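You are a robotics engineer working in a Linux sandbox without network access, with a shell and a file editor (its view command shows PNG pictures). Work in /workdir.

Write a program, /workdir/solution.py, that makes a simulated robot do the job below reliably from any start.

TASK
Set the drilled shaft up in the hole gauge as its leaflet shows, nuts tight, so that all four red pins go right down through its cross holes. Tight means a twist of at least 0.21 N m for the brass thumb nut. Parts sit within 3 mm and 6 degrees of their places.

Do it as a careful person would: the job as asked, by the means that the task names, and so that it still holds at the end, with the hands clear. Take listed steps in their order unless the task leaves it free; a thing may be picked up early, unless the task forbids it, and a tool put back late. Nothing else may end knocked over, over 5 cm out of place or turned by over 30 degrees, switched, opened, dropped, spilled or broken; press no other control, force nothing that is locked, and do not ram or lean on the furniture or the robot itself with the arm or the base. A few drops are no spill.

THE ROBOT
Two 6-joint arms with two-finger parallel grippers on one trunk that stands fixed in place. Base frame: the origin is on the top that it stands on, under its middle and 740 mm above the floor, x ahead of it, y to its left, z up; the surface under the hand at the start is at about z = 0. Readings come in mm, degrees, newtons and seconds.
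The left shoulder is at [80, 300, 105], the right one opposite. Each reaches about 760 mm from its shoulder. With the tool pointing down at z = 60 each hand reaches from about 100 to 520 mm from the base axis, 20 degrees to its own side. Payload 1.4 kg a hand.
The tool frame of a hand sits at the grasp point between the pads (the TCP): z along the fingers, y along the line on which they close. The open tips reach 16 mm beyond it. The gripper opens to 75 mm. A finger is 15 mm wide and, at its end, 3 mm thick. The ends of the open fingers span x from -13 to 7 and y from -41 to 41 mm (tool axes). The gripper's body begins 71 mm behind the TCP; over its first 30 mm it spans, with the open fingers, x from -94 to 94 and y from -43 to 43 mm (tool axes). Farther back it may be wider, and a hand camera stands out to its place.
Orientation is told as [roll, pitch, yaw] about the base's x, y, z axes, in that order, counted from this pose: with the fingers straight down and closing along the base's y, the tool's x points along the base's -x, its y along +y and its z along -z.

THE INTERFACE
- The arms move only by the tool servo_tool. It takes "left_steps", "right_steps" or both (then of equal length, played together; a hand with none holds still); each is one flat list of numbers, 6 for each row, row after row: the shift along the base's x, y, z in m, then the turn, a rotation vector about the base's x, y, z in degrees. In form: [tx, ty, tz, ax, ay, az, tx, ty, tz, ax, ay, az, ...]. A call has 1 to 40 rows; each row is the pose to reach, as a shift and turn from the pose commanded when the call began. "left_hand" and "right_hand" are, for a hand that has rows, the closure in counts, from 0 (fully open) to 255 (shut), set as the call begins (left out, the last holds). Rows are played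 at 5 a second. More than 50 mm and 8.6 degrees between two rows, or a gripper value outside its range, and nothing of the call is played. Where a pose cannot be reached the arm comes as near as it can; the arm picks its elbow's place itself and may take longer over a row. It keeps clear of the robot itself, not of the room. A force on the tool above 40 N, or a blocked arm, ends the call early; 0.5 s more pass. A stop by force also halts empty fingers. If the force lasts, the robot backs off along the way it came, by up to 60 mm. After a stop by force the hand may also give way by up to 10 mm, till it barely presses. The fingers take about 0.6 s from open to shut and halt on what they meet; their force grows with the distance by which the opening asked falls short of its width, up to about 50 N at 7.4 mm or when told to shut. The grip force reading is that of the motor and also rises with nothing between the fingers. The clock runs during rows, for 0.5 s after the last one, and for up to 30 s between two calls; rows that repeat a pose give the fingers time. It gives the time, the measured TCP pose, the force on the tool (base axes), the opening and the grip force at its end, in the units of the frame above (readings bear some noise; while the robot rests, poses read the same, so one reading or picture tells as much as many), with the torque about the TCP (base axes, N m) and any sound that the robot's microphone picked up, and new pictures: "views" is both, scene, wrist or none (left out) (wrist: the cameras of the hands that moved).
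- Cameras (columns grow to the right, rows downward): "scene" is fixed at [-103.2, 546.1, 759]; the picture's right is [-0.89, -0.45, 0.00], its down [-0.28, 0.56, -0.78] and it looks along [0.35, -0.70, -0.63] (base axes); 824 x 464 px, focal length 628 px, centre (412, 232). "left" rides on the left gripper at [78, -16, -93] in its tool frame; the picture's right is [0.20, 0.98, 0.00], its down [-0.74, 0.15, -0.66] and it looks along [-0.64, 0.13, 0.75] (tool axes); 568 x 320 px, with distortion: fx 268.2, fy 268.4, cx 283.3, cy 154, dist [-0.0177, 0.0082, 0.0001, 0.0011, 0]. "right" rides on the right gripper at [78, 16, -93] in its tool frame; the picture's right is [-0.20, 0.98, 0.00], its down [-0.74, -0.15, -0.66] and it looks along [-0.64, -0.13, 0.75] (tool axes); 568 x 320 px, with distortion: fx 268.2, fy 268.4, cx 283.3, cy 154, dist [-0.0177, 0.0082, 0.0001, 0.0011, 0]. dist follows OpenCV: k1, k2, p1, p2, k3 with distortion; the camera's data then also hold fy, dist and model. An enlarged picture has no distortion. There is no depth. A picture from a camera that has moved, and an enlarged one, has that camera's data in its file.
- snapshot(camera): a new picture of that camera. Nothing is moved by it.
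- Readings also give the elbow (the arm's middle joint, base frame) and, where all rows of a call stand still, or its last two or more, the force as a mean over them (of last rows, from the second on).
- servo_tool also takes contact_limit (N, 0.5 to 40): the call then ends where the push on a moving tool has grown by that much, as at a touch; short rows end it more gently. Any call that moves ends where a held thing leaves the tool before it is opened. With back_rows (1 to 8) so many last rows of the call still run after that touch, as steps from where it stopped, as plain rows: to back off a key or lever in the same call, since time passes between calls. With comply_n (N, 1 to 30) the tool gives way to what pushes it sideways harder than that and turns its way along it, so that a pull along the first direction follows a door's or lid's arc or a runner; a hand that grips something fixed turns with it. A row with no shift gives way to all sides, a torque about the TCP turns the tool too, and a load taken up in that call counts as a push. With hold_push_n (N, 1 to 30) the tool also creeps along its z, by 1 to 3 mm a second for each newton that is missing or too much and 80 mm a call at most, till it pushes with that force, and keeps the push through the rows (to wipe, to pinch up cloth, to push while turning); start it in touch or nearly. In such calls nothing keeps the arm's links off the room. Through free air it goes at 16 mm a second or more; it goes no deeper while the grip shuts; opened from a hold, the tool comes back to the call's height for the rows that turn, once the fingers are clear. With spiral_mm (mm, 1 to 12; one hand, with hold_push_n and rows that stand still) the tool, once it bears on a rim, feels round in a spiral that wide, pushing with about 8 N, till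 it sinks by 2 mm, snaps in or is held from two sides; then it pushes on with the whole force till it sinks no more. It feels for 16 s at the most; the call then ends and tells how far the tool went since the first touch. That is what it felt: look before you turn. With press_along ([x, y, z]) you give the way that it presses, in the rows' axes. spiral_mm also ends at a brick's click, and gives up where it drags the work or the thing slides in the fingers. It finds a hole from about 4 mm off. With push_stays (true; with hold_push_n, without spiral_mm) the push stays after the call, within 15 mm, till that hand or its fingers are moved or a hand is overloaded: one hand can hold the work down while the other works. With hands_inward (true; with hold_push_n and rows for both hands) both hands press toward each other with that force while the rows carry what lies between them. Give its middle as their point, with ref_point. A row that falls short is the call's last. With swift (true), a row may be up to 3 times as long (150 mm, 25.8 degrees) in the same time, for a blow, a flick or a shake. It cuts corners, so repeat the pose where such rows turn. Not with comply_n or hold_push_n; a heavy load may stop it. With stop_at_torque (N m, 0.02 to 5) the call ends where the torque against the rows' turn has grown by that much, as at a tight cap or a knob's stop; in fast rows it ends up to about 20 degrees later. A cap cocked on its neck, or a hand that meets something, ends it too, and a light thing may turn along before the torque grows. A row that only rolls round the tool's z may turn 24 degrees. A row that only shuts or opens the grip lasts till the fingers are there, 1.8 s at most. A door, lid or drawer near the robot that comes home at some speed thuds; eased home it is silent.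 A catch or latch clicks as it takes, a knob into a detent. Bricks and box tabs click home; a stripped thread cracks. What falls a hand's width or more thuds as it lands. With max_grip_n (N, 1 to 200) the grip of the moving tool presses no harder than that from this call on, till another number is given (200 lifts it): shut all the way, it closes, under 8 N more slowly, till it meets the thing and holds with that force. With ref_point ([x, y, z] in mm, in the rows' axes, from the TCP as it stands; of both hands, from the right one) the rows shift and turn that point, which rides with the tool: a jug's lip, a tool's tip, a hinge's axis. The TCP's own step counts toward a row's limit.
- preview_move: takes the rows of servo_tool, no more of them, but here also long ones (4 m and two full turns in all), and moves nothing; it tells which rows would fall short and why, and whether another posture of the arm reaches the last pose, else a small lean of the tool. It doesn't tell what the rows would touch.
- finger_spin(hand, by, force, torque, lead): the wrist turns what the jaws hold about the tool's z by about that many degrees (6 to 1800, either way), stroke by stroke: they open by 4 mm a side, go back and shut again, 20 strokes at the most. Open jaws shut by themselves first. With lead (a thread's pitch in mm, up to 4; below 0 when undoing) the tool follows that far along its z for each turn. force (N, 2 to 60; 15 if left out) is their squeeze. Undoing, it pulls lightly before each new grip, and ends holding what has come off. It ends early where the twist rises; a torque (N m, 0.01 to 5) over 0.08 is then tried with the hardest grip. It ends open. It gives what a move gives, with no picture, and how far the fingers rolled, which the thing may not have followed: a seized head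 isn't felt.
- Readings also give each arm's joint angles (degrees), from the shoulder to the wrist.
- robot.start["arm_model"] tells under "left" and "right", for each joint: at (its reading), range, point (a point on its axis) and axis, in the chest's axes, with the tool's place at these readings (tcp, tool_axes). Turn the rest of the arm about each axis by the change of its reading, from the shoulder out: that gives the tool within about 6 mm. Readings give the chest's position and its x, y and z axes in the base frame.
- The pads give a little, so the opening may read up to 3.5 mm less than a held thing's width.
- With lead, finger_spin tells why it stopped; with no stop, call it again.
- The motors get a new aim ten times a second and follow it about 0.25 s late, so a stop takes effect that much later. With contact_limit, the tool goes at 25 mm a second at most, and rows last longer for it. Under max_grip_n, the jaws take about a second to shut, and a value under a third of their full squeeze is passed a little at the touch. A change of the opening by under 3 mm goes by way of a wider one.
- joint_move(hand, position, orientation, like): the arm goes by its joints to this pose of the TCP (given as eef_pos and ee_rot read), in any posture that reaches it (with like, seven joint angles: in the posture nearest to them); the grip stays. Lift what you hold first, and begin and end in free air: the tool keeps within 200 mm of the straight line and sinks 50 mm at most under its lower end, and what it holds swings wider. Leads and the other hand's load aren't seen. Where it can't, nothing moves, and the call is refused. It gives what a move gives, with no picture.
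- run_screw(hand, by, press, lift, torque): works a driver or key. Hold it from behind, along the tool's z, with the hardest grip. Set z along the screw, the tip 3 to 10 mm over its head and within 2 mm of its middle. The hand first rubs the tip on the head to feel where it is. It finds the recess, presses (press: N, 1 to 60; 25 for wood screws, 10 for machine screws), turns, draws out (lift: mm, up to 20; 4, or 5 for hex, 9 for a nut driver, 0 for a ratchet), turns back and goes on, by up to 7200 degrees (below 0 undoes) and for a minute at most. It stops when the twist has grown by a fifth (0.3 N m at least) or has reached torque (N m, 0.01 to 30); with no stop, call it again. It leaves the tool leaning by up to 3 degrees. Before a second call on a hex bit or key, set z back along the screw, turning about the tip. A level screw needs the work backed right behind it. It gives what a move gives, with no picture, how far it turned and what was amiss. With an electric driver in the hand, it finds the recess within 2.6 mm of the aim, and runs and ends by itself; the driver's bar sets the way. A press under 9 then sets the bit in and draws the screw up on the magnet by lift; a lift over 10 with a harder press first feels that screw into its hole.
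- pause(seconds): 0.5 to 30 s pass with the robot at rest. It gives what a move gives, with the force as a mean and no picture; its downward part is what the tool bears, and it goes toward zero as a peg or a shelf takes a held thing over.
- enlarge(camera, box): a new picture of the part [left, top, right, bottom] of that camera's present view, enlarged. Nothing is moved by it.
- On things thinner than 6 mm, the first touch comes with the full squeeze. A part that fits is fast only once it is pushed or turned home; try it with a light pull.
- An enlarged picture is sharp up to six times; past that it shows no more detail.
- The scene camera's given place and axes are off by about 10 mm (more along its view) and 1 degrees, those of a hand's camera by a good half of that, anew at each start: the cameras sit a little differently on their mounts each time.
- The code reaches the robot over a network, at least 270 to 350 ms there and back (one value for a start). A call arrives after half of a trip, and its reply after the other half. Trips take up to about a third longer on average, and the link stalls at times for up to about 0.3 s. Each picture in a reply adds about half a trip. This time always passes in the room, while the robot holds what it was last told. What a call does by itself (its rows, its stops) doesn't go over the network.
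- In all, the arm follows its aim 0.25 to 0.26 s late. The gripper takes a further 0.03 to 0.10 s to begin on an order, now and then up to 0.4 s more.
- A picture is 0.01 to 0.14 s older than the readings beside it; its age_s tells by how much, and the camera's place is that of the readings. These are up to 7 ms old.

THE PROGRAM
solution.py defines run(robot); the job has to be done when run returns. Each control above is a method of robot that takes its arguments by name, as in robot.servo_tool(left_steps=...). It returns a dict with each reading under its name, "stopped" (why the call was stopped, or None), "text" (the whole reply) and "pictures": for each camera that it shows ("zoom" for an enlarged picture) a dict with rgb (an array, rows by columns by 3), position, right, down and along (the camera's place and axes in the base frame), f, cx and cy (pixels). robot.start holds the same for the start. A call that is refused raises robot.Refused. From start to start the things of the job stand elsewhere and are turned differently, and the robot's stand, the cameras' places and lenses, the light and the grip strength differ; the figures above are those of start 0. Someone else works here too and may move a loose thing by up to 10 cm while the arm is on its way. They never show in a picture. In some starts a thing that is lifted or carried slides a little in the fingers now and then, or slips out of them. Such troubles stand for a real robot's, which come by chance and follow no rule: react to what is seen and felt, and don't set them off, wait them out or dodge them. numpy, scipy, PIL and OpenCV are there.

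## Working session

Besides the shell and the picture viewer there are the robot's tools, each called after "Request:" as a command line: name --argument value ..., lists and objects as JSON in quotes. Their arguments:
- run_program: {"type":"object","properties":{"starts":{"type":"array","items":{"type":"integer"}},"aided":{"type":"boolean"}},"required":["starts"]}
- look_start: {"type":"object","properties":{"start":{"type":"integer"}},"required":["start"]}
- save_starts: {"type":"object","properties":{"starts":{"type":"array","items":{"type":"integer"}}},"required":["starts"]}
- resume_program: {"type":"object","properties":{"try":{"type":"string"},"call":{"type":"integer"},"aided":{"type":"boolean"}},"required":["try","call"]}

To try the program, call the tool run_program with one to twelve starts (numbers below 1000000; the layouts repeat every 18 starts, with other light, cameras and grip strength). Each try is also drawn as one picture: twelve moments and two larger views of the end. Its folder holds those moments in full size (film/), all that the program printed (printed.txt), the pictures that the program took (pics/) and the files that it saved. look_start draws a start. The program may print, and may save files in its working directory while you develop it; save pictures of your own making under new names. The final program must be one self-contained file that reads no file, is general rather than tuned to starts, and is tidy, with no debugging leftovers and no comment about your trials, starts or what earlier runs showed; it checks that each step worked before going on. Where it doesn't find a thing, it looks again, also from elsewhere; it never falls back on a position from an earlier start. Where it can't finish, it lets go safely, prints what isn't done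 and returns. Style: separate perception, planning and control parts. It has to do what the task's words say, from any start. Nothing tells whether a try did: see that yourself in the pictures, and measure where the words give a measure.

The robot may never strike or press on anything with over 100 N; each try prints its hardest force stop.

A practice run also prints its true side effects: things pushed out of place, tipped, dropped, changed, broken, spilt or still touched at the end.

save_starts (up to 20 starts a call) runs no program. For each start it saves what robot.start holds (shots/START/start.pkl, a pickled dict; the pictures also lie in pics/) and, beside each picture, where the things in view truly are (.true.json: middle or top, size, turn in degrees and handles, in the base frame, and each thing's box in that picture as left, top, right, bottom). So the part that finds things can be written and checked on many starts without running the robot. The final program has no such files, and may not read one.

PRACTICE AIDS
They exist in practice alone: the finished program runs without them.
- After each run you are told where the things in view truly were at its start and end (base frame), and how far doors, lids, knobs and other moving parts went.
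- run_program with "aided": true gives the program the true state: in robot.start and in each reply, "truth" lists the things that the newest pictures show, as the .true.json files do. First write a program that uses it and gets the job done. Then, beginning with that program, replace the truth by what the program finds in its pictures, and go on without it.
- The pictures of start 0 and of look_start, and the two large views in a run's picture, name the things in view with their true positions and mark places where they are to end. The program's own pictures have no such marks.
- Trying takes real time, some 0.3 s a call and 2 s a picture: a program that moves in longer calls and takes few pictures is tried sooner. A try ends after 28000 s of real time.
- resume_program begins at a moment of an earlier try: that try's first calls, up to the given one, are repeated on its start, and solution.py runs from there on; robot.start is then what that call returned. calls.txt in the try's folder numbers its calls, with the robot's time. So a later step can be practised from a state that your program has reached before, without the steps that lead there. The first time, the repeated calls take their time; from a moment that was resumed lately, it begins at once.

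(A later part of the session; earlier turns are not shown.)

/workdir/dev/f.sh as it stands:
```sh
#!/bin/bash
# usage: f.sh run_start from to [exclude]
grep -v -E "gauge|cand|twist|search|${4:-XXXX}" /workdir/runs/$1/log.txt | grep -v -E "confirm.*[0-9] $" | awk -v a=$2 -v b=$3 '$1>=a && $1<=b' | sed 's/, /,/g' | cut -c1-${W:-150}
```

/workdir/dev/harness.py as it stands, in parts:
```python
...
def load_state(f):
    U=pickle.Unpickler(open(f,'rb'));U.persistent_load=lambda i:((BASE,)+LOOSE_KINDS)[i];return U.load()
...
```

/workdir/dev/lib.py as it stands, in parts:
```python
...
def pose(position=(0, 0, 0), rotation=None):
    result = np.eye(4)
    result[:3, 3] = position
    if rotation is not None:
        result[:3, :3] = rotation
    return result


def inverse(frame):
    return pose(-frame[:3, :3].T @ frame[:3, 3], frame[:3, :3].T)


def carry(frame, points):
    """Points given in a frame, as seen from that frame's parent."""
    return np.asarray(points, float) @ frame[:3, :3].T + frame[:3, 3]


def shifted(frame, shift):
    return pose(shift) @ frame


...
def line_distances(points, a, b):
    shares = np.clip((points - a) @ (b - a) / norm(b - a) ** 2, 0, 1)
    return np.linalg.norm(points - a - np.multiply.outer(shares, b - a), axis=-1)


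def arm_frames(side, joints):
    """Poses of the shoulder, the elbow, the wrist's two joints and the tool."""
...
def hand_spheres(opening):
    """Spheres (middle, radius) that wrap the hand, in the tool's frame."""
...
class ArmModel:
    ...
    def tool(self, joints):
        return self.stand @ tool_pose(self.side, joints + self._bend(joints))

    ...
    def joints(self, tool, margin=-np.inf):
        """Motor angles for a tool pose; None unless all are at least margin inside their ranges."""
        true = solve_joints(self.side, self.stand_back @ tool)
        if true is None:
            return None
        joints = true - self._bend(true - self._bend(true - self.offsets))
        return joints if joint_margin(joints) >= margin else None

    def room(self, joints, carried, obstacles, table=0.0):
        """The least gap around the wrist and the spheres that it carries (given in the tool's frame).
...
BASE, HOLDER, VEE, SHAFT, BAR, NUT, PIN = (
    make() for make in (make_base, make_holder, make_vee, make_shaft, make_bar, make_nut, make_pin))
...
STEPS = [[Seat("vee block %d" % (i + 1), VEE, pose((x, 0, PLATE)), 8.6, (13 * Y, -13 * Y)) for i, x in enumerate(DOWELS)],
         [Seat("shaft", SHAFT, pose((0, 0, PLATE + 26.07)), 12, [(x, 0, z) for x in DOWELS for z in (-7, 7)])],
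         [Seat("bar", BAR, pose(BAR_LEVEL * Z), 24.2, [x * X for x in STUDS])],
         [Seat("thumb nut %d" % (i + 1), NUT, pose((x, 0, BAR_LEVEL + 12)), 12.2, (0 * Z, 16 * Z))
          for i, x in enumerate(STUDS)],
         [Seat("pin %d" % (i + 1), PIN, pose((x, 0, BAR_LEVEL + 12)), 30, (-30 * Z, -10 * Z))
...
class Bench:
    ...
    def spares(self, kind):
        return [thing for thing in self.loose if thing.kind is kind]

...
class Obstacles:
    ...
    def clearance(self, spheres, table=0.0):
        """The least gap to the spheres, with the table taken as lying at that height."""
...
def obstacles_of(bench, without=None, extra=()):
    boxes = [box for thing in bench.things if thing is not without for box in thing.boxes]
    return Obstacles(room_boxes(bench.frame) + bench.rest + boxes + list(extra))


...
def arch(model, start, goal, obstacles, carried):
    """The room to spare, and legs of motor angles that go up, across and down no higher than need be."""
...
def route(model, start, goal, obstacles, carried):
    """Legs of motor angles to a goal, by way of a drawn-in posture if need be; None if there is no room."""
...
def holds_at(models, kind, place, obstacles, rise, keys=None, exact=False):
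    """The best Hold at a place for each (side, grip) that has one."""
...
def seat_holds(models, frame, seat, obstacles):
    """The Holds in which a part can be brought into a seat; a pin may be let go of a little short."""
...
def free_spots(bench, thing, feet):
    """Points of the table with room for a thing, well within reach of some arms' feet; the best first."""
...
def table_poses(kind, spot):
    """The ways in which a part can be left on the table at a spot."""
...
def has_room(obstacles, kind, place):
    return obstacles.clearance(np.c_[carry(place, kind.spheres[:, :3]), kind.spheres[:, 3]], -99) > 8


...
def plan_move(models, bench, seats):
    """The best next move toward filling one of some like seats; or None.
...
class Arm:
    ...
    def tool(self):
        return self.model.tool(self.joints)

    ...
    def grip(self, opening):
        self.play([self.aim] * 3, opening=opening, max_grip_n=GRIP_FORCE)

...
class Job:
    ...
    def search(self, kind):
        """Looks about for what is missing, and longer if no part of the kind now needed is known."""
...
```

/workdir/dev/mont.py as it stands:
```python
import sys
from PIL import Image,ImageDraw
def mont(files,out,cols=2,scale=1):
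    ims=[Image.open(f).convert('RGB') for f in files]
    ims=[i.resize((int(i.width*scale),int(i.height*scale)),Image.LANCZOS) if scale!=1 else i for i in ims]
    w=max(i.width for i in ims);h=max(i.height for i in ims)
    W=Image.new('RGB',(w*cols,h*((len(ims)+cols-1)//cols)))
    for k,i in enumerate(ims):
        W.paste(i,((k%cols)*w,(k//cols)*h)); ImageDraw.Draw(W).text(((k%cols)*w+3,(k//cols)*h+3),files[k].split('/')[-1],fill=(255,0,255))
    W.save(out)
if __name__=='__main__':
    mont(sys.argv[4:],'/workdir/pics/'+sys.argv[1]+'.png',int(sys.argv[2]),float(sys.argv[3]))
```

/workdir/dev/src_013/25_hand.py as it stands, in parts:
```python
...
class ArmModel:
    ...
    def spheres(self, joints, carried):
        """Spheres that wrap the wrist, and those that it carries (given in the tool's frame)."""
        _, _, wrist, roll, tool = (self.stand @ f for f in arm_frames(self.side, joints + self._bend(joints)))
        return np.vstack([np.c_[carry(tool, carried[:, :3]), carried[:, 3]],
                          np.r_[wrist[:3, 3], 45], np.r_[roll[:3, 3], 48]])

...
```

```bash
cd /workdir/dev; cat > t_r.py <<'E'
from harness import *
np.set_printoptions(precision=1,suppress=True,linewidth=200)
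st=load_state('/workdir/runs/015_start20/state_84.pkl')
b=st['bench'];models=st['models']
mv=plan_move(models,b,STEPS[0])
m=models[mv.side];print(mv.cost,mv.seat.name,mv.put.pose[:3,3])
thing=mv.thing;b.loose.remove(thing)
load=inverse(mv.grip.tool)
goal=m.joints(shifted(mv.put.pose,(8.6+5+8)*Z)@mv.grip.tool)
start=np.array([ -6.1,9.2,126.8,72.5,80.,20.4])
carried=np.vstack([hand_spheres(46),np.c_[carry(load,VEE.spheres[:,:3]),VEE.spheres[:,3]]])
ob=obstacles_of(b)
legs=route(m,start,goal,ob,carried)
for leg in legs:
    for j in leg[::2]+leg[-1:]: print(j,m.tool(j)[:3,3],round(m.room(j,carried,ob),1))
    print()
E
python3 t_r.py; sed -n 1,60p dbg.py | head -30
```

```text
51.56466542183025 vee block 1 [ 282.9 -114.8   18. ]
[ -6.1   9.2 126.8  72.5  80.   20.4] [ 193.  -261.7   45.7] 7.0
[ -3.8   6.  120.8  71.9  82.2  15.9] [ 225.4 -267.8   59.4] 12.0
[ -1.5   2.9 114.9  71.4  84.4  11.3] [ 256.9 -271.4   80.4] 18.3
[  0.8  -0.3 108.9  70.8  86.7   6.8] [ 285.8 -272.4  108.5] 26.0
[  3.1  -3.4 103.   70.3  88.9   2.3] [ 310.8 -271.3  143.5] 34.5
[  4.3  -5.  100.   70.   90.    0. ] [ 321.3 -270.2  163.4] 38.9

[  4.3  -5.  100.   70.   90.    0. ] [ 321.3 -270.2  163.4] 38.9
[  6.   -5.8 103.8  68.2  85.4  17.3] [ 312.5 -236.9  152.6] 40.0
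[  7.7  -6.6 107.5  66.4  80.8  34.7] [ 304.7 -205.6  145.3] 40.0
[  9.4  -7.3 111.3  64.6  76.2  52. ] [ 298.1 -177.3  140.6] 40.0
[ 11.1  -8.1 115.   62.8  71.6  69.4] [ 292.5 -152.9  137.4] 31.3
[ 12.8  -8.9 118.8  61.   67.   86.7] [ 287.7 -132.8  134.2] 33.5
[ 14.4  -9.7 122.6  59.2  62.4 104.1] [ 282.9 -117.1  130. ] 40.0
[ 14.4  -9.7 122.6  59.2  62.4 104.1] [ 282.9 -117.1  130. ] 40.0

[ 14.4  -9.7 122.6  59.2  62.4 104.1] [ 282.9 -117.1  130. ] 40.0
[ 14.6  -8.  129.   51.   62.4 104.2] [ 282.9 -117.1   96.3] 22.7
[ 14.7  -5.  134.7  42.3  62.4 104.3] [ 282.9 -117.1   62.5] 12.7
[ 14.7  -5.  134.7  42.3  62.4 104.3] [ 282.9 -117.1   62.5] 12.7

from lib import *
import pickle,json,glob
np.set_printoptions(precision=2,suppress=True,linewidth=180)
def draw(pic,items,scale=2,covers=()):
    im=cv2.resize(pic.rgb.astype(np.uint8),None,fx=scale,fy=scale,interpolation=cv2.INTER_CUBIC)
    for it in items:
        sh,T=it[:2]; col=it[2] if len(it)>2 else (255,0,255)
        eye=inverse(T)[:3,3];e=sh.edges_from(eye);P=carry(T,e[:,:3]);f=~sh.hides(eye,e[:,:3],-.3)&(P[:,2]>10)
        for c,cp,m in covers:
            b=inverse(cp);f&=~c.hides(b[:3,3],carry(b,P),m)
        for u in (pic.project(P[f])+.5)*scale-.5:
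            cv2.circle(im,(int(u[0]*16),int(u[1]*16)),12,col,-1,cv2.LINE_AA,4)
    return im
def show(ims,cols=2,name='a'):
    h=max(i.shape[0] for i in ims);w=max(i.shape[1] for i in ims)
    W=np.zeros((h*((len(ims)+cols-1)//cols),w*cols,3),np.uint8)
    for k,i in enumerate(ims): W[k//cols*h:k//cols*h+i.shape[0],k%cols*w:k%cols*w+i.shape[1]]=i
    cv2.imwrite(f'/workdir/pics/{name}.png',W[...,::-1])
def readpose(d,h): return pose(d[h+'_eef_pos'],Rotation.from_euler('xyz',d[h+'_ee_rot'],degrees=True).as_matrix()@DOWN)
def readq(d,h): return np.array(d[h+'_joint angles'])[[0,1,3,4,5,6]]
def bundle(build,par,free,obs,iters=4,reach=(2,1,.6,.5),psig=None,verbose=True):
    """obs: list of dict(T,guess,cov,pics,covers,arg)"""
    par=dict(par);par0=dict(par)
    for it in range(iters):
        n=len(free);A=np.diag([1/(psig or {}).get(k,5.)**2 for k in free]);b=-A@np.array([par[k]-par0[k] for k in free]);sc=[];cache={}
        for o in obs:
            arg=o.get('arg')
            if arg not in cache: cache[arg]=(build(par,arg),[build({**par,k:par[k]+1e-4},arg) for k in free])
            sh,shs=cache[arg]
            f=fit_shape(sh,o['guess'],o['cov'],o['pics'],o.get('covers',()),reach,begin=o['T']);o['T']=f.pose;o['fit']=f;sc.append(f.score)
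```

```bash
cd /workdir/dev; cat >> t_r.py <<'E'
print('direct')
for d in (0,1,-1):
  sp,legs=arch(m,start+d*np.array([0,.3,0,0,0,0]),goal,ob,carried);print(sp,[len(l) for l in legs])
for leg in legs:
    for j in leg[::2]+leg[-1:]: print(j,m.tool(j)[:3,3],round(m.room(j,carried,ob),1),round(ob.clearance(np.c_[carry(m.tool(j),carried[:,:3]),carried[:,3]]),1))
    print()
E
python3 t_r.py | sed -n '/direct/,$p'; cd ../runs/015_start20;  python3 /workdir/dev/mont.py a 1 0.8 ov/062.jpg film/06_289s.png
```

```text
direct
-17.837339922283483 [6, 12, 5]
-17.883406239014228 [6, 12, 5]
-17.792503665682148 [6, 12, 5]
[ -6.1   8.9 126.8  72.5  80.   20.4] [ 193.3 -261.7   46.2] 7.2 23.1
[ -6.1   5.4 122.2  80.6  80.   20.4] [ 193.3 -261.7   79.7] 7.2 40.0
[ -7.4  -1.6 118.8  85.9  78.5  18.2] [ 193.3 -261.7  113.2] 7.8 39.4
[-10.6 -11.  119.6  84.8  74.7  13.5] [ 193.3 -261.7  130. ] 5.2 26.1

[-10.6 -11.  119.6  84.8  74.7  13.5] [ 193.3 -261.7  130. ] 5.2 26.1
[ -6.1 -10.7 120.2  80.2  72.4  30. ] [ 213.  -236.5  126.2] 23.1 40.0
[ -1.5 -10.5 120.7  75.5  70.2  46.4] [ 232.  -210.3  124.3] 37.0 40.0
[  3.  -10.3 121.2  70.8  68.   62.9] [ 249.5 -183.6  124.1] 30.9 30.9
[  7.6 -10.  121.8  66.2  65.7  79.4] [ 265.  -156.7  125.6] 27.1 27.1
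[ 12.2  -9.8 122.3  61.5  63.5  95.8] [ 277.7 -130.2  128.3] 32.6 32.6
[ 14.4  -9.7 122.6  59.2  62.4 104.1] [ 282.9 -117.1  130. ] 40.0 40.0

[ 14.4  -9.7 122.6  59.2  62.4 104.1] [ 282.9 -117.1  130. ] 40.0 40.0
[ 14.6  -8.  129.   51.   62.4 104.2] [ 282.9 -117.1   96.3] 22.7 22.7
[ 14.7  -5.  134.7  42.3  62.4 104.3] [ 282.9 -117.1   62.5] 12.7 12.7
[ 14.7  -5.  134.7  42.3  62.4 104.3] [ 282.9 -117.1   62.5] 12.7 12.7
```

View /workdir/pics/a.png

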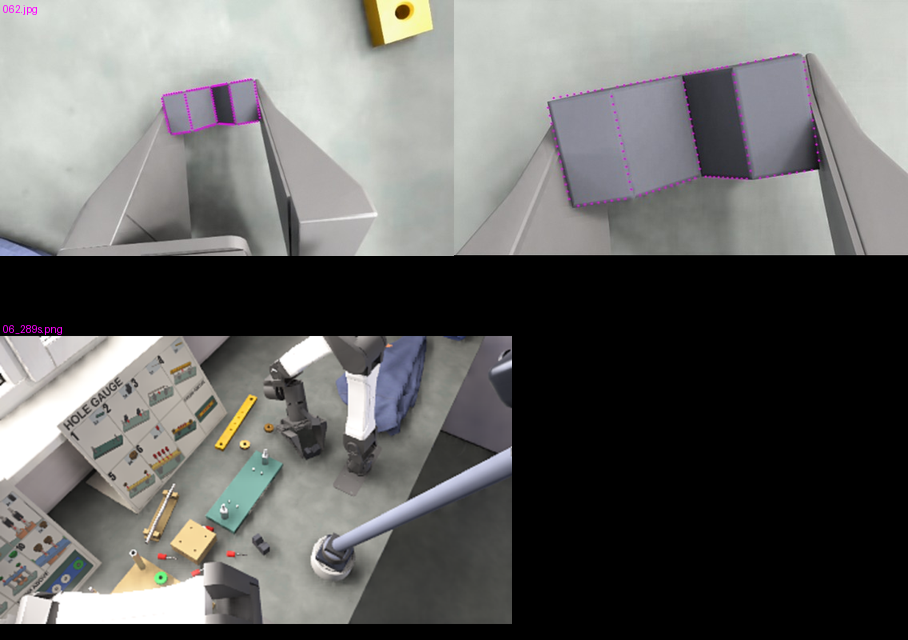

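```bash
cd /workdir/dev; W=200 ./f.sh 015_start23 180 900 | grep -v -E "confirm (pin|bar|shaft|thumb)" | head -60; grep -E "cand vee" ../runs/015_start23/log.txt | awk '$1>300' | cut -c1-120 | head
```

```text
 180    route 2 2
 261    route 2 2
 272    route 6 2
 285    route 6 2
 407 MOVE call 106 real 240 vee block 2 left c84 from [ 149. -224.    1.] tilt -30>-30 open 40>32 w20 short 0
 420     confirm vee block s0.93 v1.00 [147.8,-223.5,-1.2] 168.3 #78
 427 short ['row 9 (row 9: the arm would meet the other arm; short by 5.0 mm and 1.0 degrees)'] [77.9,43.9,67.1,42.1,76.2,-30.4]
 427 TROUBLE the left arm fell short of a pose
 431 MOVE call 113 real 248 vee block 2 left c102 from [ 148. -224.   -1.] tilt 15>15 open 53>66 w46 short 0
 435 short ['row 12 (row 12: the arm would meet the other arm; short by 1.0 mm and 3.0 degrees)'] [84.6,44.7,50.1,67.6,93.0,-75.3]
 435 TROUBLE the left arm fell short of a pose
 440 MOVE call 116 real 254 vee block 1 left c114 from [ 148. -224.   -1.] tilt -30>-30 open 53>66 w46 short 0
 445 short ['row 1 (row 1: the arm would meet the other arm; short by 2.0 mm and 3.0 degrees)'] [84.7,45.0,41.9,77.1,93.2,-75.2]
 445 TROUBLE the left arm fell short of a pose
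 448 short ['row 3 (row 3: the arm would meet the other arm; short by 8.0 mm and 0.0 degrees)'] [84.6,44.8,40.4,78.6,93.3,-75.0]
 448 TROUBLE the left arm fell short of a pose
 448 MOVE call 119 real 260 vee block 2 left c157 from [ 148. -224.   -1.] tilt -30>-30 open 40>32 w20 short 0
 454     confirm vee block s0.93 v1.00 [150.9,-223.3,-0.7] 170.4 #79
 463     at grip vee block s0.98 v1.00  [3.4,-1.7,6.8] #80
 465 short ['row 2 (row 2: the arm would meet the other arm; short by 4.0 mm and 1.0 degrees)'] [78.0,43.6,68.0,41.3,76.6,-29.9]
 465 TROUBLE the left arm fell short of a pose
 470 MOVE call 127 real 271 vee block 2 left c158 from [ 149. -223.   -1.] tilt 15>15 open 53>66 w46 short 0
 476 short ['row 13 (row 13: the arm would meet the other arm; short by 4.0 mm and 8.0 degrees)'] [84.9,44.8,49.8,68.4,94.0,-76.9]
 476 TROUBLE the left arm fell short of a pose
 479 STOP left stopped in row 3 (left hand): the arm was blocked (arm near the other arm); the commanded pose is now the measured one 68.8 [159.5,-203.8,98.6]
 479 TROUBLE the left arm was stopped in row 3 (left hand): the arm was blocked (arm near the other arm); the commanded pose is now the measured one
 479 MOVE call 130 real 278 vee block 1 left c169 from [ 149. -223.   -1.] tilt -30>-30 open 53>66 w46 short 0
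 483 short ['row 2 (row 2: the arm would meet the other arm; short by 3.0 mm and 5.0 degrees)'] [84.8,44.7,49.1,69.2,94.2,-74.0]
 483 TROUBLE the left arm fell short of a pose
 488 MOVE call 133 real 285 vee block 1 left c206 from [ 149. -223.   -1.] tilt 45>45 open 53>53 w46 relay [ 100. -117.    0.]
 493 short ['row 1 (row 1: the arm would meet the other arm; short by 3.0 mm and 4.0 degrees)'] [84.7,45.0,40.1,78.8,94.2,-74.0]
 493 TROUBLE the left arm fell short of a pose
 496 short ['row 2 (row 2: the arm would meet the other arm; short by 3.0 mm and 1.0 degrees)'] [84.6,44.8,38.7,80.1,94.2,-74.1]
 496 TROUBLE the left arm fell short of a pose
 496 MOVE call 136 real 290 vee block 1 right c212 from [ 149. -223.   -1.] tilt 30>30 open 53>66 w46 relay [ 225. -442.    0.]
 510     confirm vee block s0.91 v1.00 [149.3,-221.7,2.0] 166.5 #81
 518     at grip vee block s0.96 v1.00  [-0.9,0.6,-1.3] #82
 520 gripped 45.8 46
 523     load vee block s0.95 v0.78  [0.0,0.4,-0.0,-0.5,-0.1,0.3] #83
 529     load vee block s0.89 v0.78  [-0.2,0.0,0.1,-0.0,0.1,0.0] #84
 544 MOVE call 152 real 314 vee block 2 right c12 from [ 294. -383.   -1.] tilt 1>0 open 66>66 w46 short 0
 549     confirm vee block s0.90 v1.00 [295.9,-381.7,0.2] 173.0 #85
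 558     at grip vee block s0.97 v1.00  [0.4,-2.1,1.3] #86
 561     at grip vee block s0.97 v1.00  [0.3,-1.2,1.0] #87
 564 gripped 46.0 46
 567     load vee block s0.92 v0.85  [-0.1,0.5,0.4,-0.1,-0.1,-0.0] #88
 575     load vee block s0.99 v0.84  [0.3,0.0,3.9,-0.0,-1.4,0.0] #89
 575   sight vee block 2 [[0.1,1.3,21.4],[0.2,1.3,21.3]] cmd [0.9,1.1,17.7] F [-0.2,-0.2,-1.5] w 45.6
 579     load vee block s0.93 v0.84  [-0.1,-0.0,0.1,-0.1,0.1,-0.1] #91
 579   sight vee block 2 [[-1.5,-2.0,9.6],[-1.6,-2.0,9.6]] cmd [-1.4,-1.6,10.6] F [0.4,0.4,-1.2] w 45.6
 582     load vee block s0.93 v0.84  [0.0,0.0,-0.0,0.0,-0.0,0.0] #93
 582   sight vee block 2 [[0.2,-0.2,12.7],[0.2,-0.2,12.6]] cmd [0.1,-0.2,13.0] F [-0.2,0.6,-1.8] w 45.6
 586     load vee block s0.94 v0.84  [-0.1,-0.0,0.1,-0.0,0.1,-0.0] #95
 586   sight vee block 2 [[0.6,-0.2,2.3],[0.6,-0.2,2.2]] cmd [0.5,0.1,2.6] F [-0.2,0.0,-1.7] w 45.6
 590     load vee block s0.96 v0.84  [-0.0,-0.0,0.0,0.0,-0.0,0.0] #97
 590   sight vee block 2 [[0.5,0.0,0.7],[0.5,0.0,0.8]] cmd [0.1,-0.3,-3.0] F [-0.6,-0.5,-1.2] w 45.6
 598     check vee block s0.94 v1.00  [0.6,1.1] #100
 598 MOVE call 176 real 345 vee block 1 right c14 from [ 224. -442.   -0.] tilt 16>15 open 66>66 w46 short 0
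 606     confirm vee block s0.90 v1.00 [222.6,-442.2,1.0] 172.4 #101
 614     at grip vee block s0.97 v1.00  [-1.0,0.0,1.3] #102
 634     cand vee block s0.26 v0.98 [152.7, -489.1, -0.4] 0.67 #104
 634     cand vee block s0.31 v0.91 [162.6, -485.6, 9.9] 0.66 #105
 634     cand vee block s0.22 v0.92 [142.2, -475.6, 23.2] 0.68 #106
 634     cand vee block s0.17 v0.92 [151.0, -490.2, 29.7] 0.67 #107
 641     cand vee block s0.17 v0.99 [16.7, -408.3, -0.1] 0.55 #109
 641     cand vee block s0.20 v1.00 [9.7, -414.2, 10.2] 0.54 #110
 641     cand vee block s0.12 v1.00 [28.7, -392.7, 23.1] 0.58 #111
 641     cand vee block s0.15 v0.99 [16.2, -408.0, 30.0] 0.55 #112
 647     cand vee block s0.31 v1.00 [185.7, -539.5, 0.2] 0.4 #114
 647     cand vee block s0.88 v1.00 [186.4, -552.1, 12.8] 0.41 #115
```

```bash
cd /workdir/dev; awk '$1>=614' ../runs/015_start23/log.txt | grep -v -E "confirm (pin|bar|shaft|thumb)" | grep -v "cand.*s0.[0-5]" | sed 's/, /,/g' | cut -c1-130 | head -70; cat ../runs/015_start23/printed.txt | uniq -c | cut -c1-150
```

```text
 614     at grip vee block s0.97 v1.00  [-1.0,0.0,1.3] #102
 617 gripped 45.4 46
 620     load vee block s0.90 v0.78  [-0.3,0.5,0.4,-0.2,0.0,0.1] #103
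 623 STOP right stopped in row 10 (right hand): the held thing left the tool; the commanded pose is now the measured one 0.0 [250.
 623 TROUBLE the right arm was stopped in row 10 (right hand): the held thing left the tool; the commanded pose is now the measure
 634 search right [250.0,-382.0,10.0] {'bar': 1,'vee block': 1} #108
 634    route 2 2
 641 search right [20.5,-401.5,23.0] {'bar': 1,'vee block': 1} #113
 647     cand vee block s0.88 v1.00 [186.4,-552.1,12.8] 0.41 #115
 647 search right [190.5,-539.0,10.0] {'bar': 1} #118
 654 search right [310.0,-322.0,10.0] {'bar': 1} #119
 662 search right [330.0,-382.0,10.0] {'bar': 1} #120
 668 search right [411.5,-185.5,9.0] {'bar': 1} #122
 675     cand bar s0.98 v0.82 [398.9,-140.0,-1.6] 0.78 #123
 675 search right [399.0,-145.5,9.0] {} #124
 675 MOVE call 199 real 398 vee block 1 right c136 from [ 186. -552.   13.] tilt -47>45 open 66>58 w46 relay [ 100. -117.    0.]
 685     confirm vee block s0.72 v1.00 [186.6,-551.5,10.8] 167.2 #125
 693     at grip vee block s0.72 v1.00  [-0.7,-0.0,1.0] #126
 696 gripped 45.8 46
 699     load vee block s0.92 v0.73  [0.2,0.7,0.5,0.9,-7.7,0.5] #127
 699    route -48 4
 699 TROUBLE the right arm finds no free way
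 716     load vee block s0.95 v0.74  [0.3,0.0,-0.5,0.1,-0.3,0.0] #128
 730     confirm vee block s0.95 v1.00 [298.8,-441.7,8.7] 162.3 
 730 MOVE call 215 real 489 vee block 1 None
 730 TROUBLE no vee block was found that a hand can bring in
 739     cand vee block s0.85 v1.00 [299.7,-440.7,9.6] 0.71 #132
 739 search right [290.0,-402.0,10.0] {} #141
 739 MOVE call 219 real 499 vee block 1 None
 739 TROUBLE no vee block was found that a hand can bring in
 748     cand vee block s0.86 v1.00 [299.8,-441.0,9.5] 0.71 #145
 748 search right [290.0,-402.0,10.0] {} #154
 748 MOVE call 223 real 508 vee block 1 None
 748 TROUBLE no vee block was found that a hand can bring in
 755     cand vee block s0.86 v1.00 [299.7,-441.0,9.5] 0.71 #158
 755 search right [290.0,-402.0,10.0] {} #167
 755 MOVE call 227 real 517 vee block 1 None
 755 TROUBLE no vee block was found that a hand can bring in
 764     cand vee block s0.85 v1.00 [299.7,-441.0,9.4] 0.71 #171
 764 search right [290.0,-402.0,10.0] {} #180
 764 MOVE call 231 real 525 vee block 1 None
 764 TROUBLE no vee block was found that a hand can bring in
 775 END real 527 cpu 143
      6 Trying again: the left arm fell short of a pose
      1 Trying again: the left arm was stopped in row 3 (left hand): the arm was blocked (arm near the other arm); the commanded pose is now the measu
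      3 Trying again: the left arm fell short of a pose
      1 Trying again: the right arm was stopped in row 10 (right hand): the held thing left the tool; the commanded pose is now the measured one
      1 Trying again: the right arm finds no free way
      5 Trying again: no vee block was found that a hand can bring in
      1 Stopping: too many tries
      1 Not done: vee block 1, shaft, bar, thumb nut 1, thumb nut 2, pin 1, pin 2, pin 3, pin 4
      1 seated 1 clock 775.3
```

```bash
cd /workdir/dev; grep -E "search|cand bar" ../runs/015_start23/log.txt | awk '$1<420' | sed 's/, /,/g' | cut -c1-130; grep -E "search|cand pin " ../runs/015_start20/log.txt | awk '$1<270' | sed 's/, /,/g' | cut -c1-130
```

```text
 130 search right [230.0,-62.0,10.0] {'pin holder': 1,'bar': 1,'vee block': 1,'thumb nut': 1,'pin': 4} #6
 139 search right [310.0,-322.0,10.0] {'pin holder': 1,'bar': 1,'pin': 4} #9
 152 search left [150.0,78.0,10.0] {'pin holder': 1,'bar': 1,'pin': 1} #16
 159 search left [248.0,173.5,22.0] {'bar': 1} #22
 165 search left [191.5,264.5,9.0] {'bar': 1} #23
 170 search left [389.0,239.5,9.0] {'bar': 1} #25
 180 search right [70.0,-42.0,10.0] {'bar': 1} #26
 186 search right [110.0,-382.0,10.0] {'bar': 1} #27
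 192 search right [386.5,-155.5,9.0] {'bar': 1} #28
 195 search right [396.5,-263.0,9.0] {'bar': 1} #29
 206 search right [399.0,-140.5,9.0] {'bar': 1} #30
 219 search left [239.0,277.0,9.0] {'bar': 1} #31
 224 search left [326.5,212.0,9.0] {'bar': 1} #33
 237 search left [204.0,219.5,9.0] {'bar': 1,'shaft': 1} #35
 243 search left [364.5,332.5,21.0] {'bar': 1,'shaft': 1} #38
 249 search left [274.5,252.5,21.0] {'bar': 1,'shaft': 1} #40
 256 search left [321.5,272.0,9.0] {'bar': 1,'shaft': 1} #42
 261 search left [127.0,377.5,21.0] {'bar': 1,'shaft': 1} #43
 272 search left [124.5,335.0,21.0] {'bar': 1,'shaft': 1} #45
 285 search left [194.5,285.0,21.0] {'bar': 1,'shaft': 1} #48
 298 search left [349.5,377.5,21.0] {'bar': 1,'shaft': 1} #50
 310 search left [212.0,237.5,21.0] {'bar': 1,'shaft': 1} #52
 315 search left [274.5,135.0,21.0] {'bar': 1,'shaft': 1} #54
 321 search left [399.5,230.0,21.0] {'bar': 1,'shaft': 1} #55
 325 search left [382.0,155.0,21.0] {'bar': 1,'shaft': 1} #58
 332 search left [382.0,155.0,21.0] {'bar': 1,'shaft': 1} #60
 338 search left [149.0,277.0,9.0] {'bar': 1,'shaft': 1} #62
 348     cand bar s0.23 v0.97 [391.6,244.0,0.5] 0.37 #63
 348 search left [326.5,217.0,9.0] {'bar': 1} #65
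 359 search left [364.0,232.0,9.0] {'bar': 1} #66
 371 search left [234.7,208.3,44.0] {'bar': 1} #68
 375 search left [326.5,217.0,9.0] {'bar': 1} #69
 386 search left [149.0,277.0,9.0] {'bar': 1} #70
 391 search left [284.7,218.3,44.0] {'bar': 1} #72
 395 search left [231.5,262.0,9.0] {'bar': 1} #74
 400 search left [319.0,277.0,9.0] {'bar': 1} #76
 407 search left [364.0,232.0,9.0] {'bar': 1} #77
 127     cand pin s0.21 v0.69 [286.5,73.9,35.1] 0.68 #4
 127     cand pin s0.46 v0.91 [304.6,96.3,6.8] 0.72 #5
 127     cand pin s0.41 v0.81 [315.7,98.3,6.6] 0.59 #6
 127 search left [250.0,-43.6,10.0] {'pin holder': 1,'bar': 1,'shaft': 1,'vee block': 1,'thumb nut': 2,'pin': 4} #7
 136     cand pin holder s0.98 v1.00 [305.9,146.7,1.7] 0.86 #8
 136     cand pin holder s0.17 v0.88 [418.3,115.3,0.3] 0.42 #9
 136     cand pin s0.31 v1.00 [300.8,94.9,35.0] 0.91 #13
 136     cand pin s0.27 v1.00 [347.0,198.6,34.8] 0.91 #14
 136     cand pin s0.30 v0.80 [266.5,190.0,34.8] 0.9 #15
 136     cand pin s0.25 v1.00 [225.2,116.3,34.9] 0.9 #16
 136     cand pin s0.89 v1.00 [308.2,95.9,7.9] 0.85 #17
 136     cand pin s0.87 v1.00 [343.9,213.7,6.9] 0.85 #18
 136     cand pin s0.89 v1.00 [252.1,198.1,6.9] 0.85 #19
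 136     cand pin s0.87 v1.00 [204.0,116.1,7.0] 0.84 #20
 136 search left [303.0,131.9,22.0] {'bar': 1,'vee block': 1,'thumb nut': 2} #21
 156 search right [130.0,-83.6,10.0] {'bar': 1,'vee block': 1,'thumb nut': 2} #22
 161 search right [290.0,-343.6,10.0] {'bar': 1,'vee block': 1,'thumb nut': 2} #23
 173 search right [188.0,-258.1,15.0] {'bar': 1,'thumb nut': 2} #27
 177 search right [336.0,-280.1,13.0] {'bar': 1,'thumb nut': 1} #29
 181 search right [441.5,-222.1,9.0] {'bar': 1} #32
 188 search right [90.0,-423.6,10.0] {'bar': 1} #33
 193 search right [441.5,-247.1,9.0] {'bar': 1} #34
 197 search right [431.5,-159.6,9.0] {'bar': 1} #35
 200 search right [446.5,-344.6,9.0] {'bar': 1} #36
 204 search right [426.5,-119.6,9.0] {'bar': 1} #37
 208 search right [431.5,-174.6,9.0] {'bar': 1} #38
 211 search right [431.5,-212.1,9.0] {'bar': 1} #39
 224 search left [249.0,112.9,9.0] {'bar': 1} #40
 231 search left [371.5,175.4,9.0] {'bar': 1} #42
 235 search left [341.0,110.3,44.0] {'bar': 1} #44
 239 search left [292.9,184.1,44.0] {'bar': 1} #46
 243 search left [249.0,112.9,9.0] {'bar': 1} #47
 253 search left [277.8,70.0,27.0] {'bar': 1} #52
 260 search left [374.0,122.9,9.0] {'bar': 1} #55
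 267 search left [325.3,70.0,27.0] {'bar': 1} #56
```

```bash
cd /workdir/dev; awk '$1>=224 && $1<=348' ../runs/015_start23/log.txt | grep -E "shaft s" | sed 's/, /,/g' | cut -c1-130; cd ../runs/015_start23;  python3 /workdir/dev/mont.py a 2 0.8 ov/028.jpg ov/030.jpg ov/034.jpg ov/058.jpg ov/060.jpg ov/055.jpg
```

```text
 237     confirm shaft s0.34 v0.88 [380.7,159.0,21.4] 304.4 #34
 243     cand shaft s0.31 v1.00 [256.2,280.6,21.1] 0.44 #36
 243     cand shaft s0.23 v1.00 [358.3,364.1,21.0] 0.44 #37
 249     cand shaft s0.29 v0.91 [271.3,275.2,21.3] 0.47 #39
 256     cand shaft s0.25 v0.94 [219.4,269.2,21.4] 0.42 #41
 272     cand shaft s0.27 v0.85 [349.6,348.6,20.9] 0.48 #44
 285     cand shaft s0.30 v0.91 [125.3,355.0,20.9] 0.41 #46
 285     cand shaft s0.23 v1.00 [349.7,342.7,21.0] 0.38 #47
 298     cand shaft s0.23 v1.00 [349.9,346.8,20.4] 0.41 #49
 310     cand shaft s0.36 v1.00 [252.1,272.8,20.8] 0.45 #51
 315     cand shaft s0.23 v0.92 [126.9,355.2,20.8] 0.45 #53
 325     cand shaft s0.58 v0.97 [382.7,154.7,20.5] 0.8 #56
 325     cand shaft s0.37 v1.00 [393.5,205.7,21.0] 0.51 #57
 332     cand shaft s0.41 v0.86 [207.9,255.5,20.7] 0.49 #59
 338     cand shaft s0.30 v0.99 [223.7,271.0,21.3] 0.44 #61
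 348     cand shaft s0.72 v0.95 [382.8,154.5,20.5] 0.54 #64
```

View /workdir/pics/a.png

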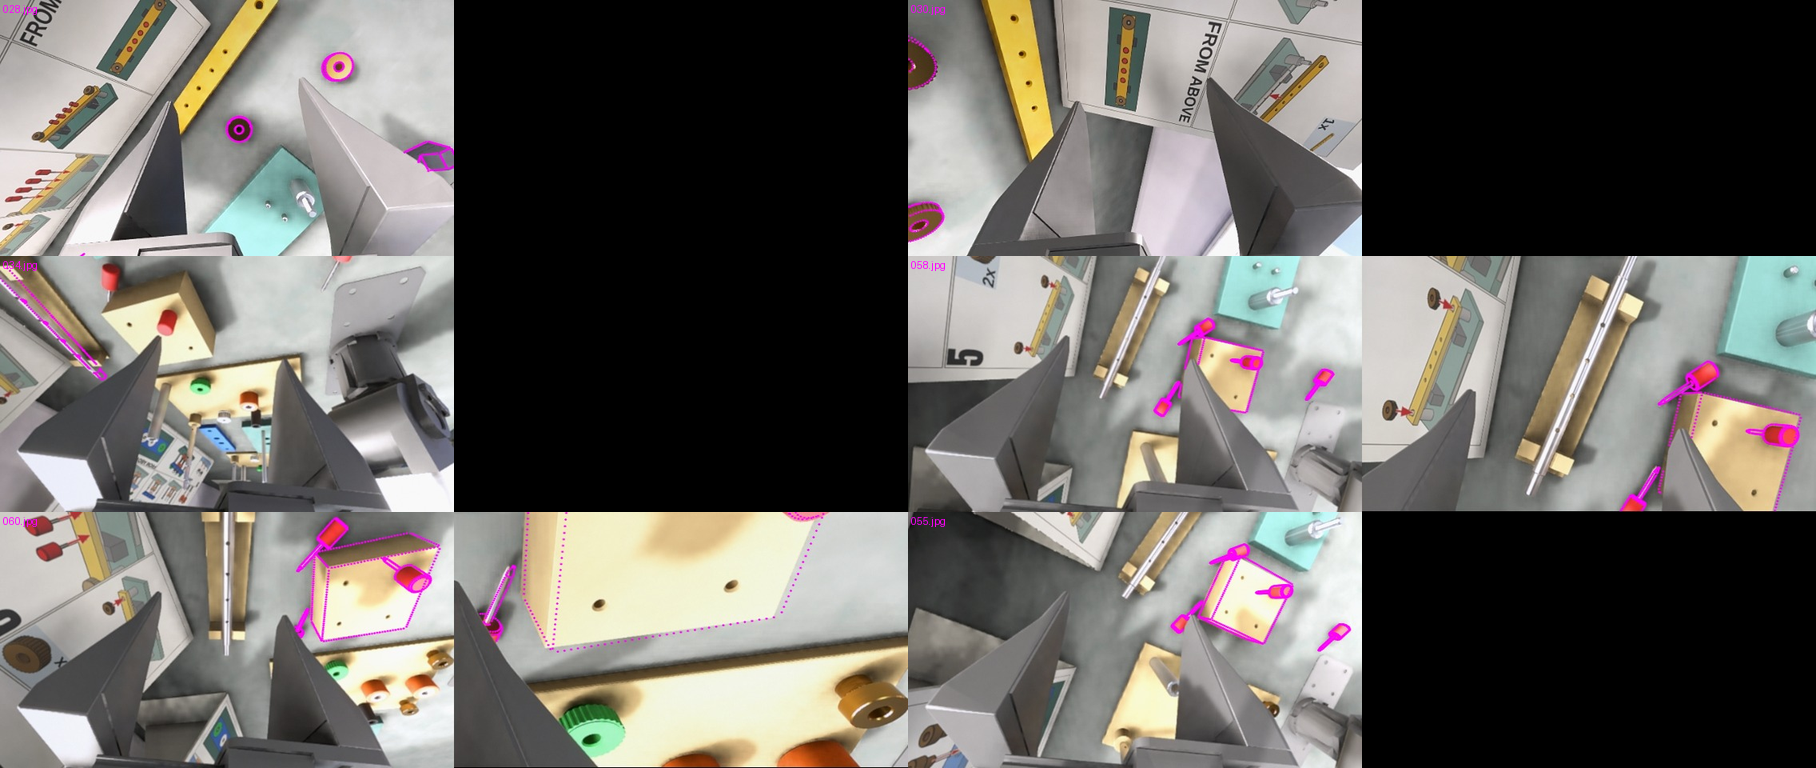

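```bash
cd /workdir/runs;  python3 /workdir/dev/mont.py a 1 1 015_start23/ov/056.jpg 015_start23/ov/064.jpg 015_start20/ov/113.jpg; grep -E "shaft s" 015_start20/log.txt | awk '$1>500' | sort -k4 | sed 's/, /,/g' | cut -c1-100 | grep -v "s0.[0-3]" | head -20
```

```text
 694     cand shaft s0.40 v0.94 [400.6,-285.1,20.9] 0.45 #155
 606     cand shaft s0.42 v0.91 [421.6,-260.0,21.0] 0.42 #135
 606     cand shaft s0.42 v0.98 [435.6,-275.1,4.6] 0.39 #136
 970     cand shaft s0.42 v1.00 [419.4,-245.6,22.2] 0.43 #204
 657     cand shaft s0.43 v0.64 [276.0,207.5,21.2] 0.55 #146
 911     cand shaft s0.44 v0.67 [351.1,97.3,55.8] 0.47 #192
 694     cand shaft s0.44 v1.00 [450.3,-232.6,21.6] 0.48 #154
 519     confirm shaft s0.59 v0.87 [150.0,14.3,4.8] 175.3 #113
 504     load shaft s0.90 v0.48  [-0.1,0.0,0.1,0.5,-0.2,0.2] #112
```

View /workdir/pics/a.png

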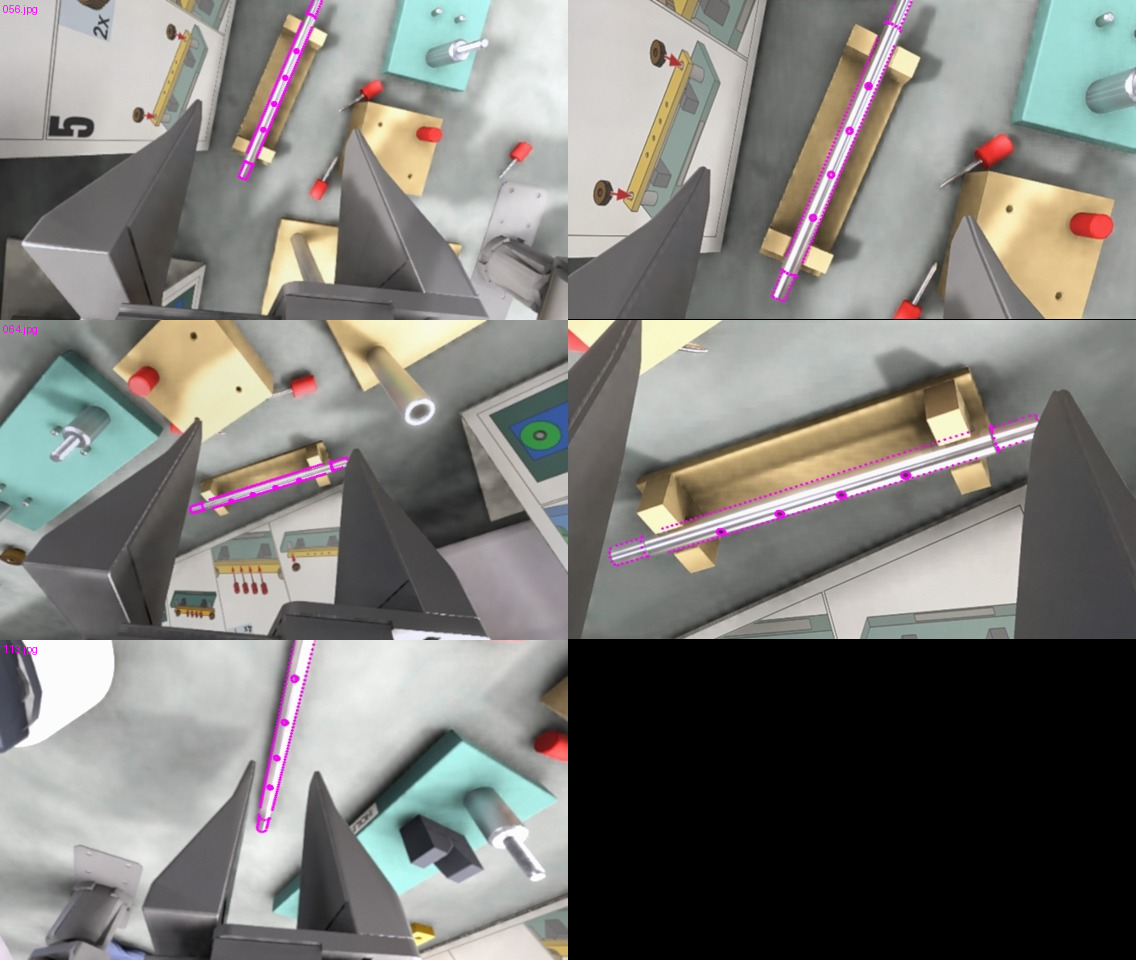

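```bash
cd /workdir/dev; cat > t_r2.py <<'E'
from harness import *
import re
np.set_printoptions(precision=0,suppress=True,linewidth=200)
def sph(side,q,op):
    sh,el,wr,ro,tool=arm_frames(side,q);h=hand_spheres(op)
    return np.vstack([np.c_[carry(tool,h[:,:3]),h[:,3]],np.r_[wr[:3,3],45],np.r_[ro[:3,3],48]]),sh,el,tool
def gaps(side,q,op=60):
    s,sh,el,tool=sph(side,q,op);other='left' if side=='right' else 'right'
    osh,oel,owr,oro,ot=arm_frames(other,PARK);foot=np.array([60,-300*SIDE[side],0.]);ofoot=foot*(1,-1,1)
    d=lambda a,b:(line_distances(s[:,:3],np.array(a,float),np.array(b,float))-s[:,3]).min()
    return np.array([d(foot,foot+70*Z),d(sh[:3,3],el[:3,3]),d(ofoot,ofoot+70*Z),d(osh[:3,3],oel[:3,3]),d(oel[:3,3],owr[:3,3]),d((0,0,0),(0,0,110)),d((-21,0,117),(-168,0,563))]),tool[:3,3]
print('own foot, own upper, other foot, other upper, other fore, trunk, mast')
for f in sorted(glob.glob('/workdir/runs/01[345]*/log.txt')):
    L=open(f).read().split('\n')
    for i,l in enumerate(L):
        if re.match(r' *\d+ short',l):
            q=np.array(json.loads(l[l.rindex('['):]));side='left' if 'left' in L[i+1] else 'right'
            g,p=gaps(side,q);print(f[14:25],side[0],re.search(r'would ([^;]*)|: ([^;]*)',l).group(0)[:32],g,p)
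# least gaps reached without trouble
best=np.full(7,999.)
for f in sorted(glob.glob('/workdir/runs/01[345]*/plays.pkl')):
    for p in pickle.load(open(f,'rb'))[4:]:
        if np.abs(p[5]-p[6]).max()>.05: best=np.minimum(best,gaps(p[1],p[6])[0])
print(best)
E
python3 t_r2.py
```

```text
own foot, own upper, other foot, other upper, other fore, trunk, mast
015_start0/ r : the arm would meet the robot's [204. 124. 317. 269. 282.  61.  14.] [ 30. -46. 164.]
015_start0/ r : the arm would meet the robot's [202. 124. 318. 270. 284.  62.  15.] [ 30. -47. 164.]
015_start0/ r : the arm would meet the robot's [201. 124. 319. 271. 285.  62.  15.] [ 31. -48. 163.]
015_start22 l : the arm would meet the robot's [ 92.  79. 392. 398. 410. 110. 121.] [105. 149.  26.]
015_start22 l : the arm would meet the robot's [ 92.  78. 392. 399. 412. 111. 122.] [105. 150.  26.]
015_start23 l : the arm would meet the other a [400. 207.  76.  67. 166. 187. 209.] [ 153. -220.   32.]
015_start23 l : the arm would meet the other a [451. 207. 106.  43. 112. 182. 188.] [ 160. -209.  102.]
015_start23 l : the arm would meet the other a [446. 207. 132.  52. 110. 180. 182.] [ 158. -196.  133.]
015_start23 l : the arm would meet the other a [445. 207. 139.  54. 109. 181. 182.] [ 159. -193.  141.]
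015_start23 l : the arm would meet the other a [399. 207.  76.  67. 167. 185. 208.] [ 153. -220.   30.]
015_start23 l : the arm would meet the other a [451. 207. 106.  43. 110. 179. 185.] [ 160. -208.  103.]
015_start23 l : the arm would meet the other a [448. 207. 111.  46. 111. 181. 187.] [ 161. -205.  106.]
015_start23 l : the arm would meet the other a [445. 207. 141.  55. 109. 181. 183.] [ 160. -193.  142.]
015_start23 l : the arm would meet the other a [445. 207. 147.  57. 108. 183. 182.] [ 161. -191.  149.]
015_start34 l : the arm would meet the other a [410. 194.  81.  64.  97. 111. 106.] [  78. -179.   78.]
015_start34 r : the arm would meet the robot's [ 98.  77. 360. 372. 378.  67.  74.] [  78. -159.   37.]
[77. 47. 75. 43. 67. 47. 16.]
```

```bash
cd /workdir/dev; cat > t_r.py <<'E'
from harness import *
import time
np.set_printoptions(precision=1,suppress=True,linewidth=200)
st=load_state('/workdir/runs/015_start23/state_219.pkl')
b=st['bench'];models=st['models']
thing=b.spares(VEE)[0];print(thing.pose, [len(m.setbacks) for m in models.values()])
ob=obstacles_of(b,thing)
takes=holds_at(models,VEE,thing.pose,ob,12)
nm=lambda k:(k[0],k[1].width,-180+15*(VEE.grips.index(k[1])%24))
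print([(nm(k),round(h.cost)) for k,h in takes.items()])
puts=seat_holds(models,b.frame,STEPS[0][0],obstacles_of(b))
print([(nm(k),round(h.cost)) for k,h in puts.items()])
for spot in free_spots(b,thing,[models['right'].foot,models['left'].foot])[:4]+free_spots(b,thing,[models['right'].foot])[:3]:
  print(spot,[(i,[nm(k)[2] for k in holds_at(models,VEE,p,ob,12,takes)],has_room(ob,VEE,p)) for i,p in enumerate(table_poses(VEE,spot)[:6])])
E
python3 t_r.py
```

```text
[[  -0.    -0.    -1.   299.7]
 [   0.    -1.     0.  -440.7]
 [  -1.    -0.     0.     9.6]
 [   0.     0.     0.     1. ]] [1, 7]
[(('right', 46, 60), 15), (('right', 46, 75), 8), (('right', 46, 90), 3), (('right', 46, 105), 7), (('right', 46, 120), 20)]
[(('right', 46, -45), 86), (('right', 46, -30), 63), (('right', 46, -15), 48), (('right', 46, 0), 36), (('right', 46, 15), 9), (('right', 20, -45), 62), (('right', 20, -30), 43), (('right', 20, -15), 31), (('right', 20, 0), 30), (('right', 20, 15), 32), (('right', 20, 30), 34), (('left', 46, -30), 31), (('left', 46, -15), 15), (('left', 46, 0), 8), (('left', 20, -45), 64), (('left', 20, -30), 45), (('left', 20, -15), 33), (('left', 20, 0), 32), (('left', 20, 15), 41), (('left', 20, 30), 34)]
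[125.   8.   0.] [(0, [], True), (1, [], True), (2, [], True), (3, [], True), (4, [], True), (5, [], True)]
[ 100. -117.    0.] [(0, [], True), (1, [], True), (2, [], True), (3, [], True), (4, [], True), (5, [], True)]
[  50. -167.    0.] [(0, [], True), (1, [], True), (2, [], True), (3, [], True), (4, [], True), (5, [], True)]
[100.  83.   0.] [(0, [], True), (1, [], True), (2, [], True), (3, [], True), (4, [], True), (5, [], True)]
[ 300. -442.    0.] [(0, [], True), (1, [], True), (2, [], True), (3, [], True), (4, [], True), (5, [], True)]
[ 325. -367.    0.] [(0, [], True), (1, [], True), (2, [], True), (3, [], True), (4, [], True), (5, [], True)]
[ 375. -417.    0.] [(0, [], True), (1, [], True), (2, [], True), (3, [], True), (4, [], True), (5, [], True)]
```

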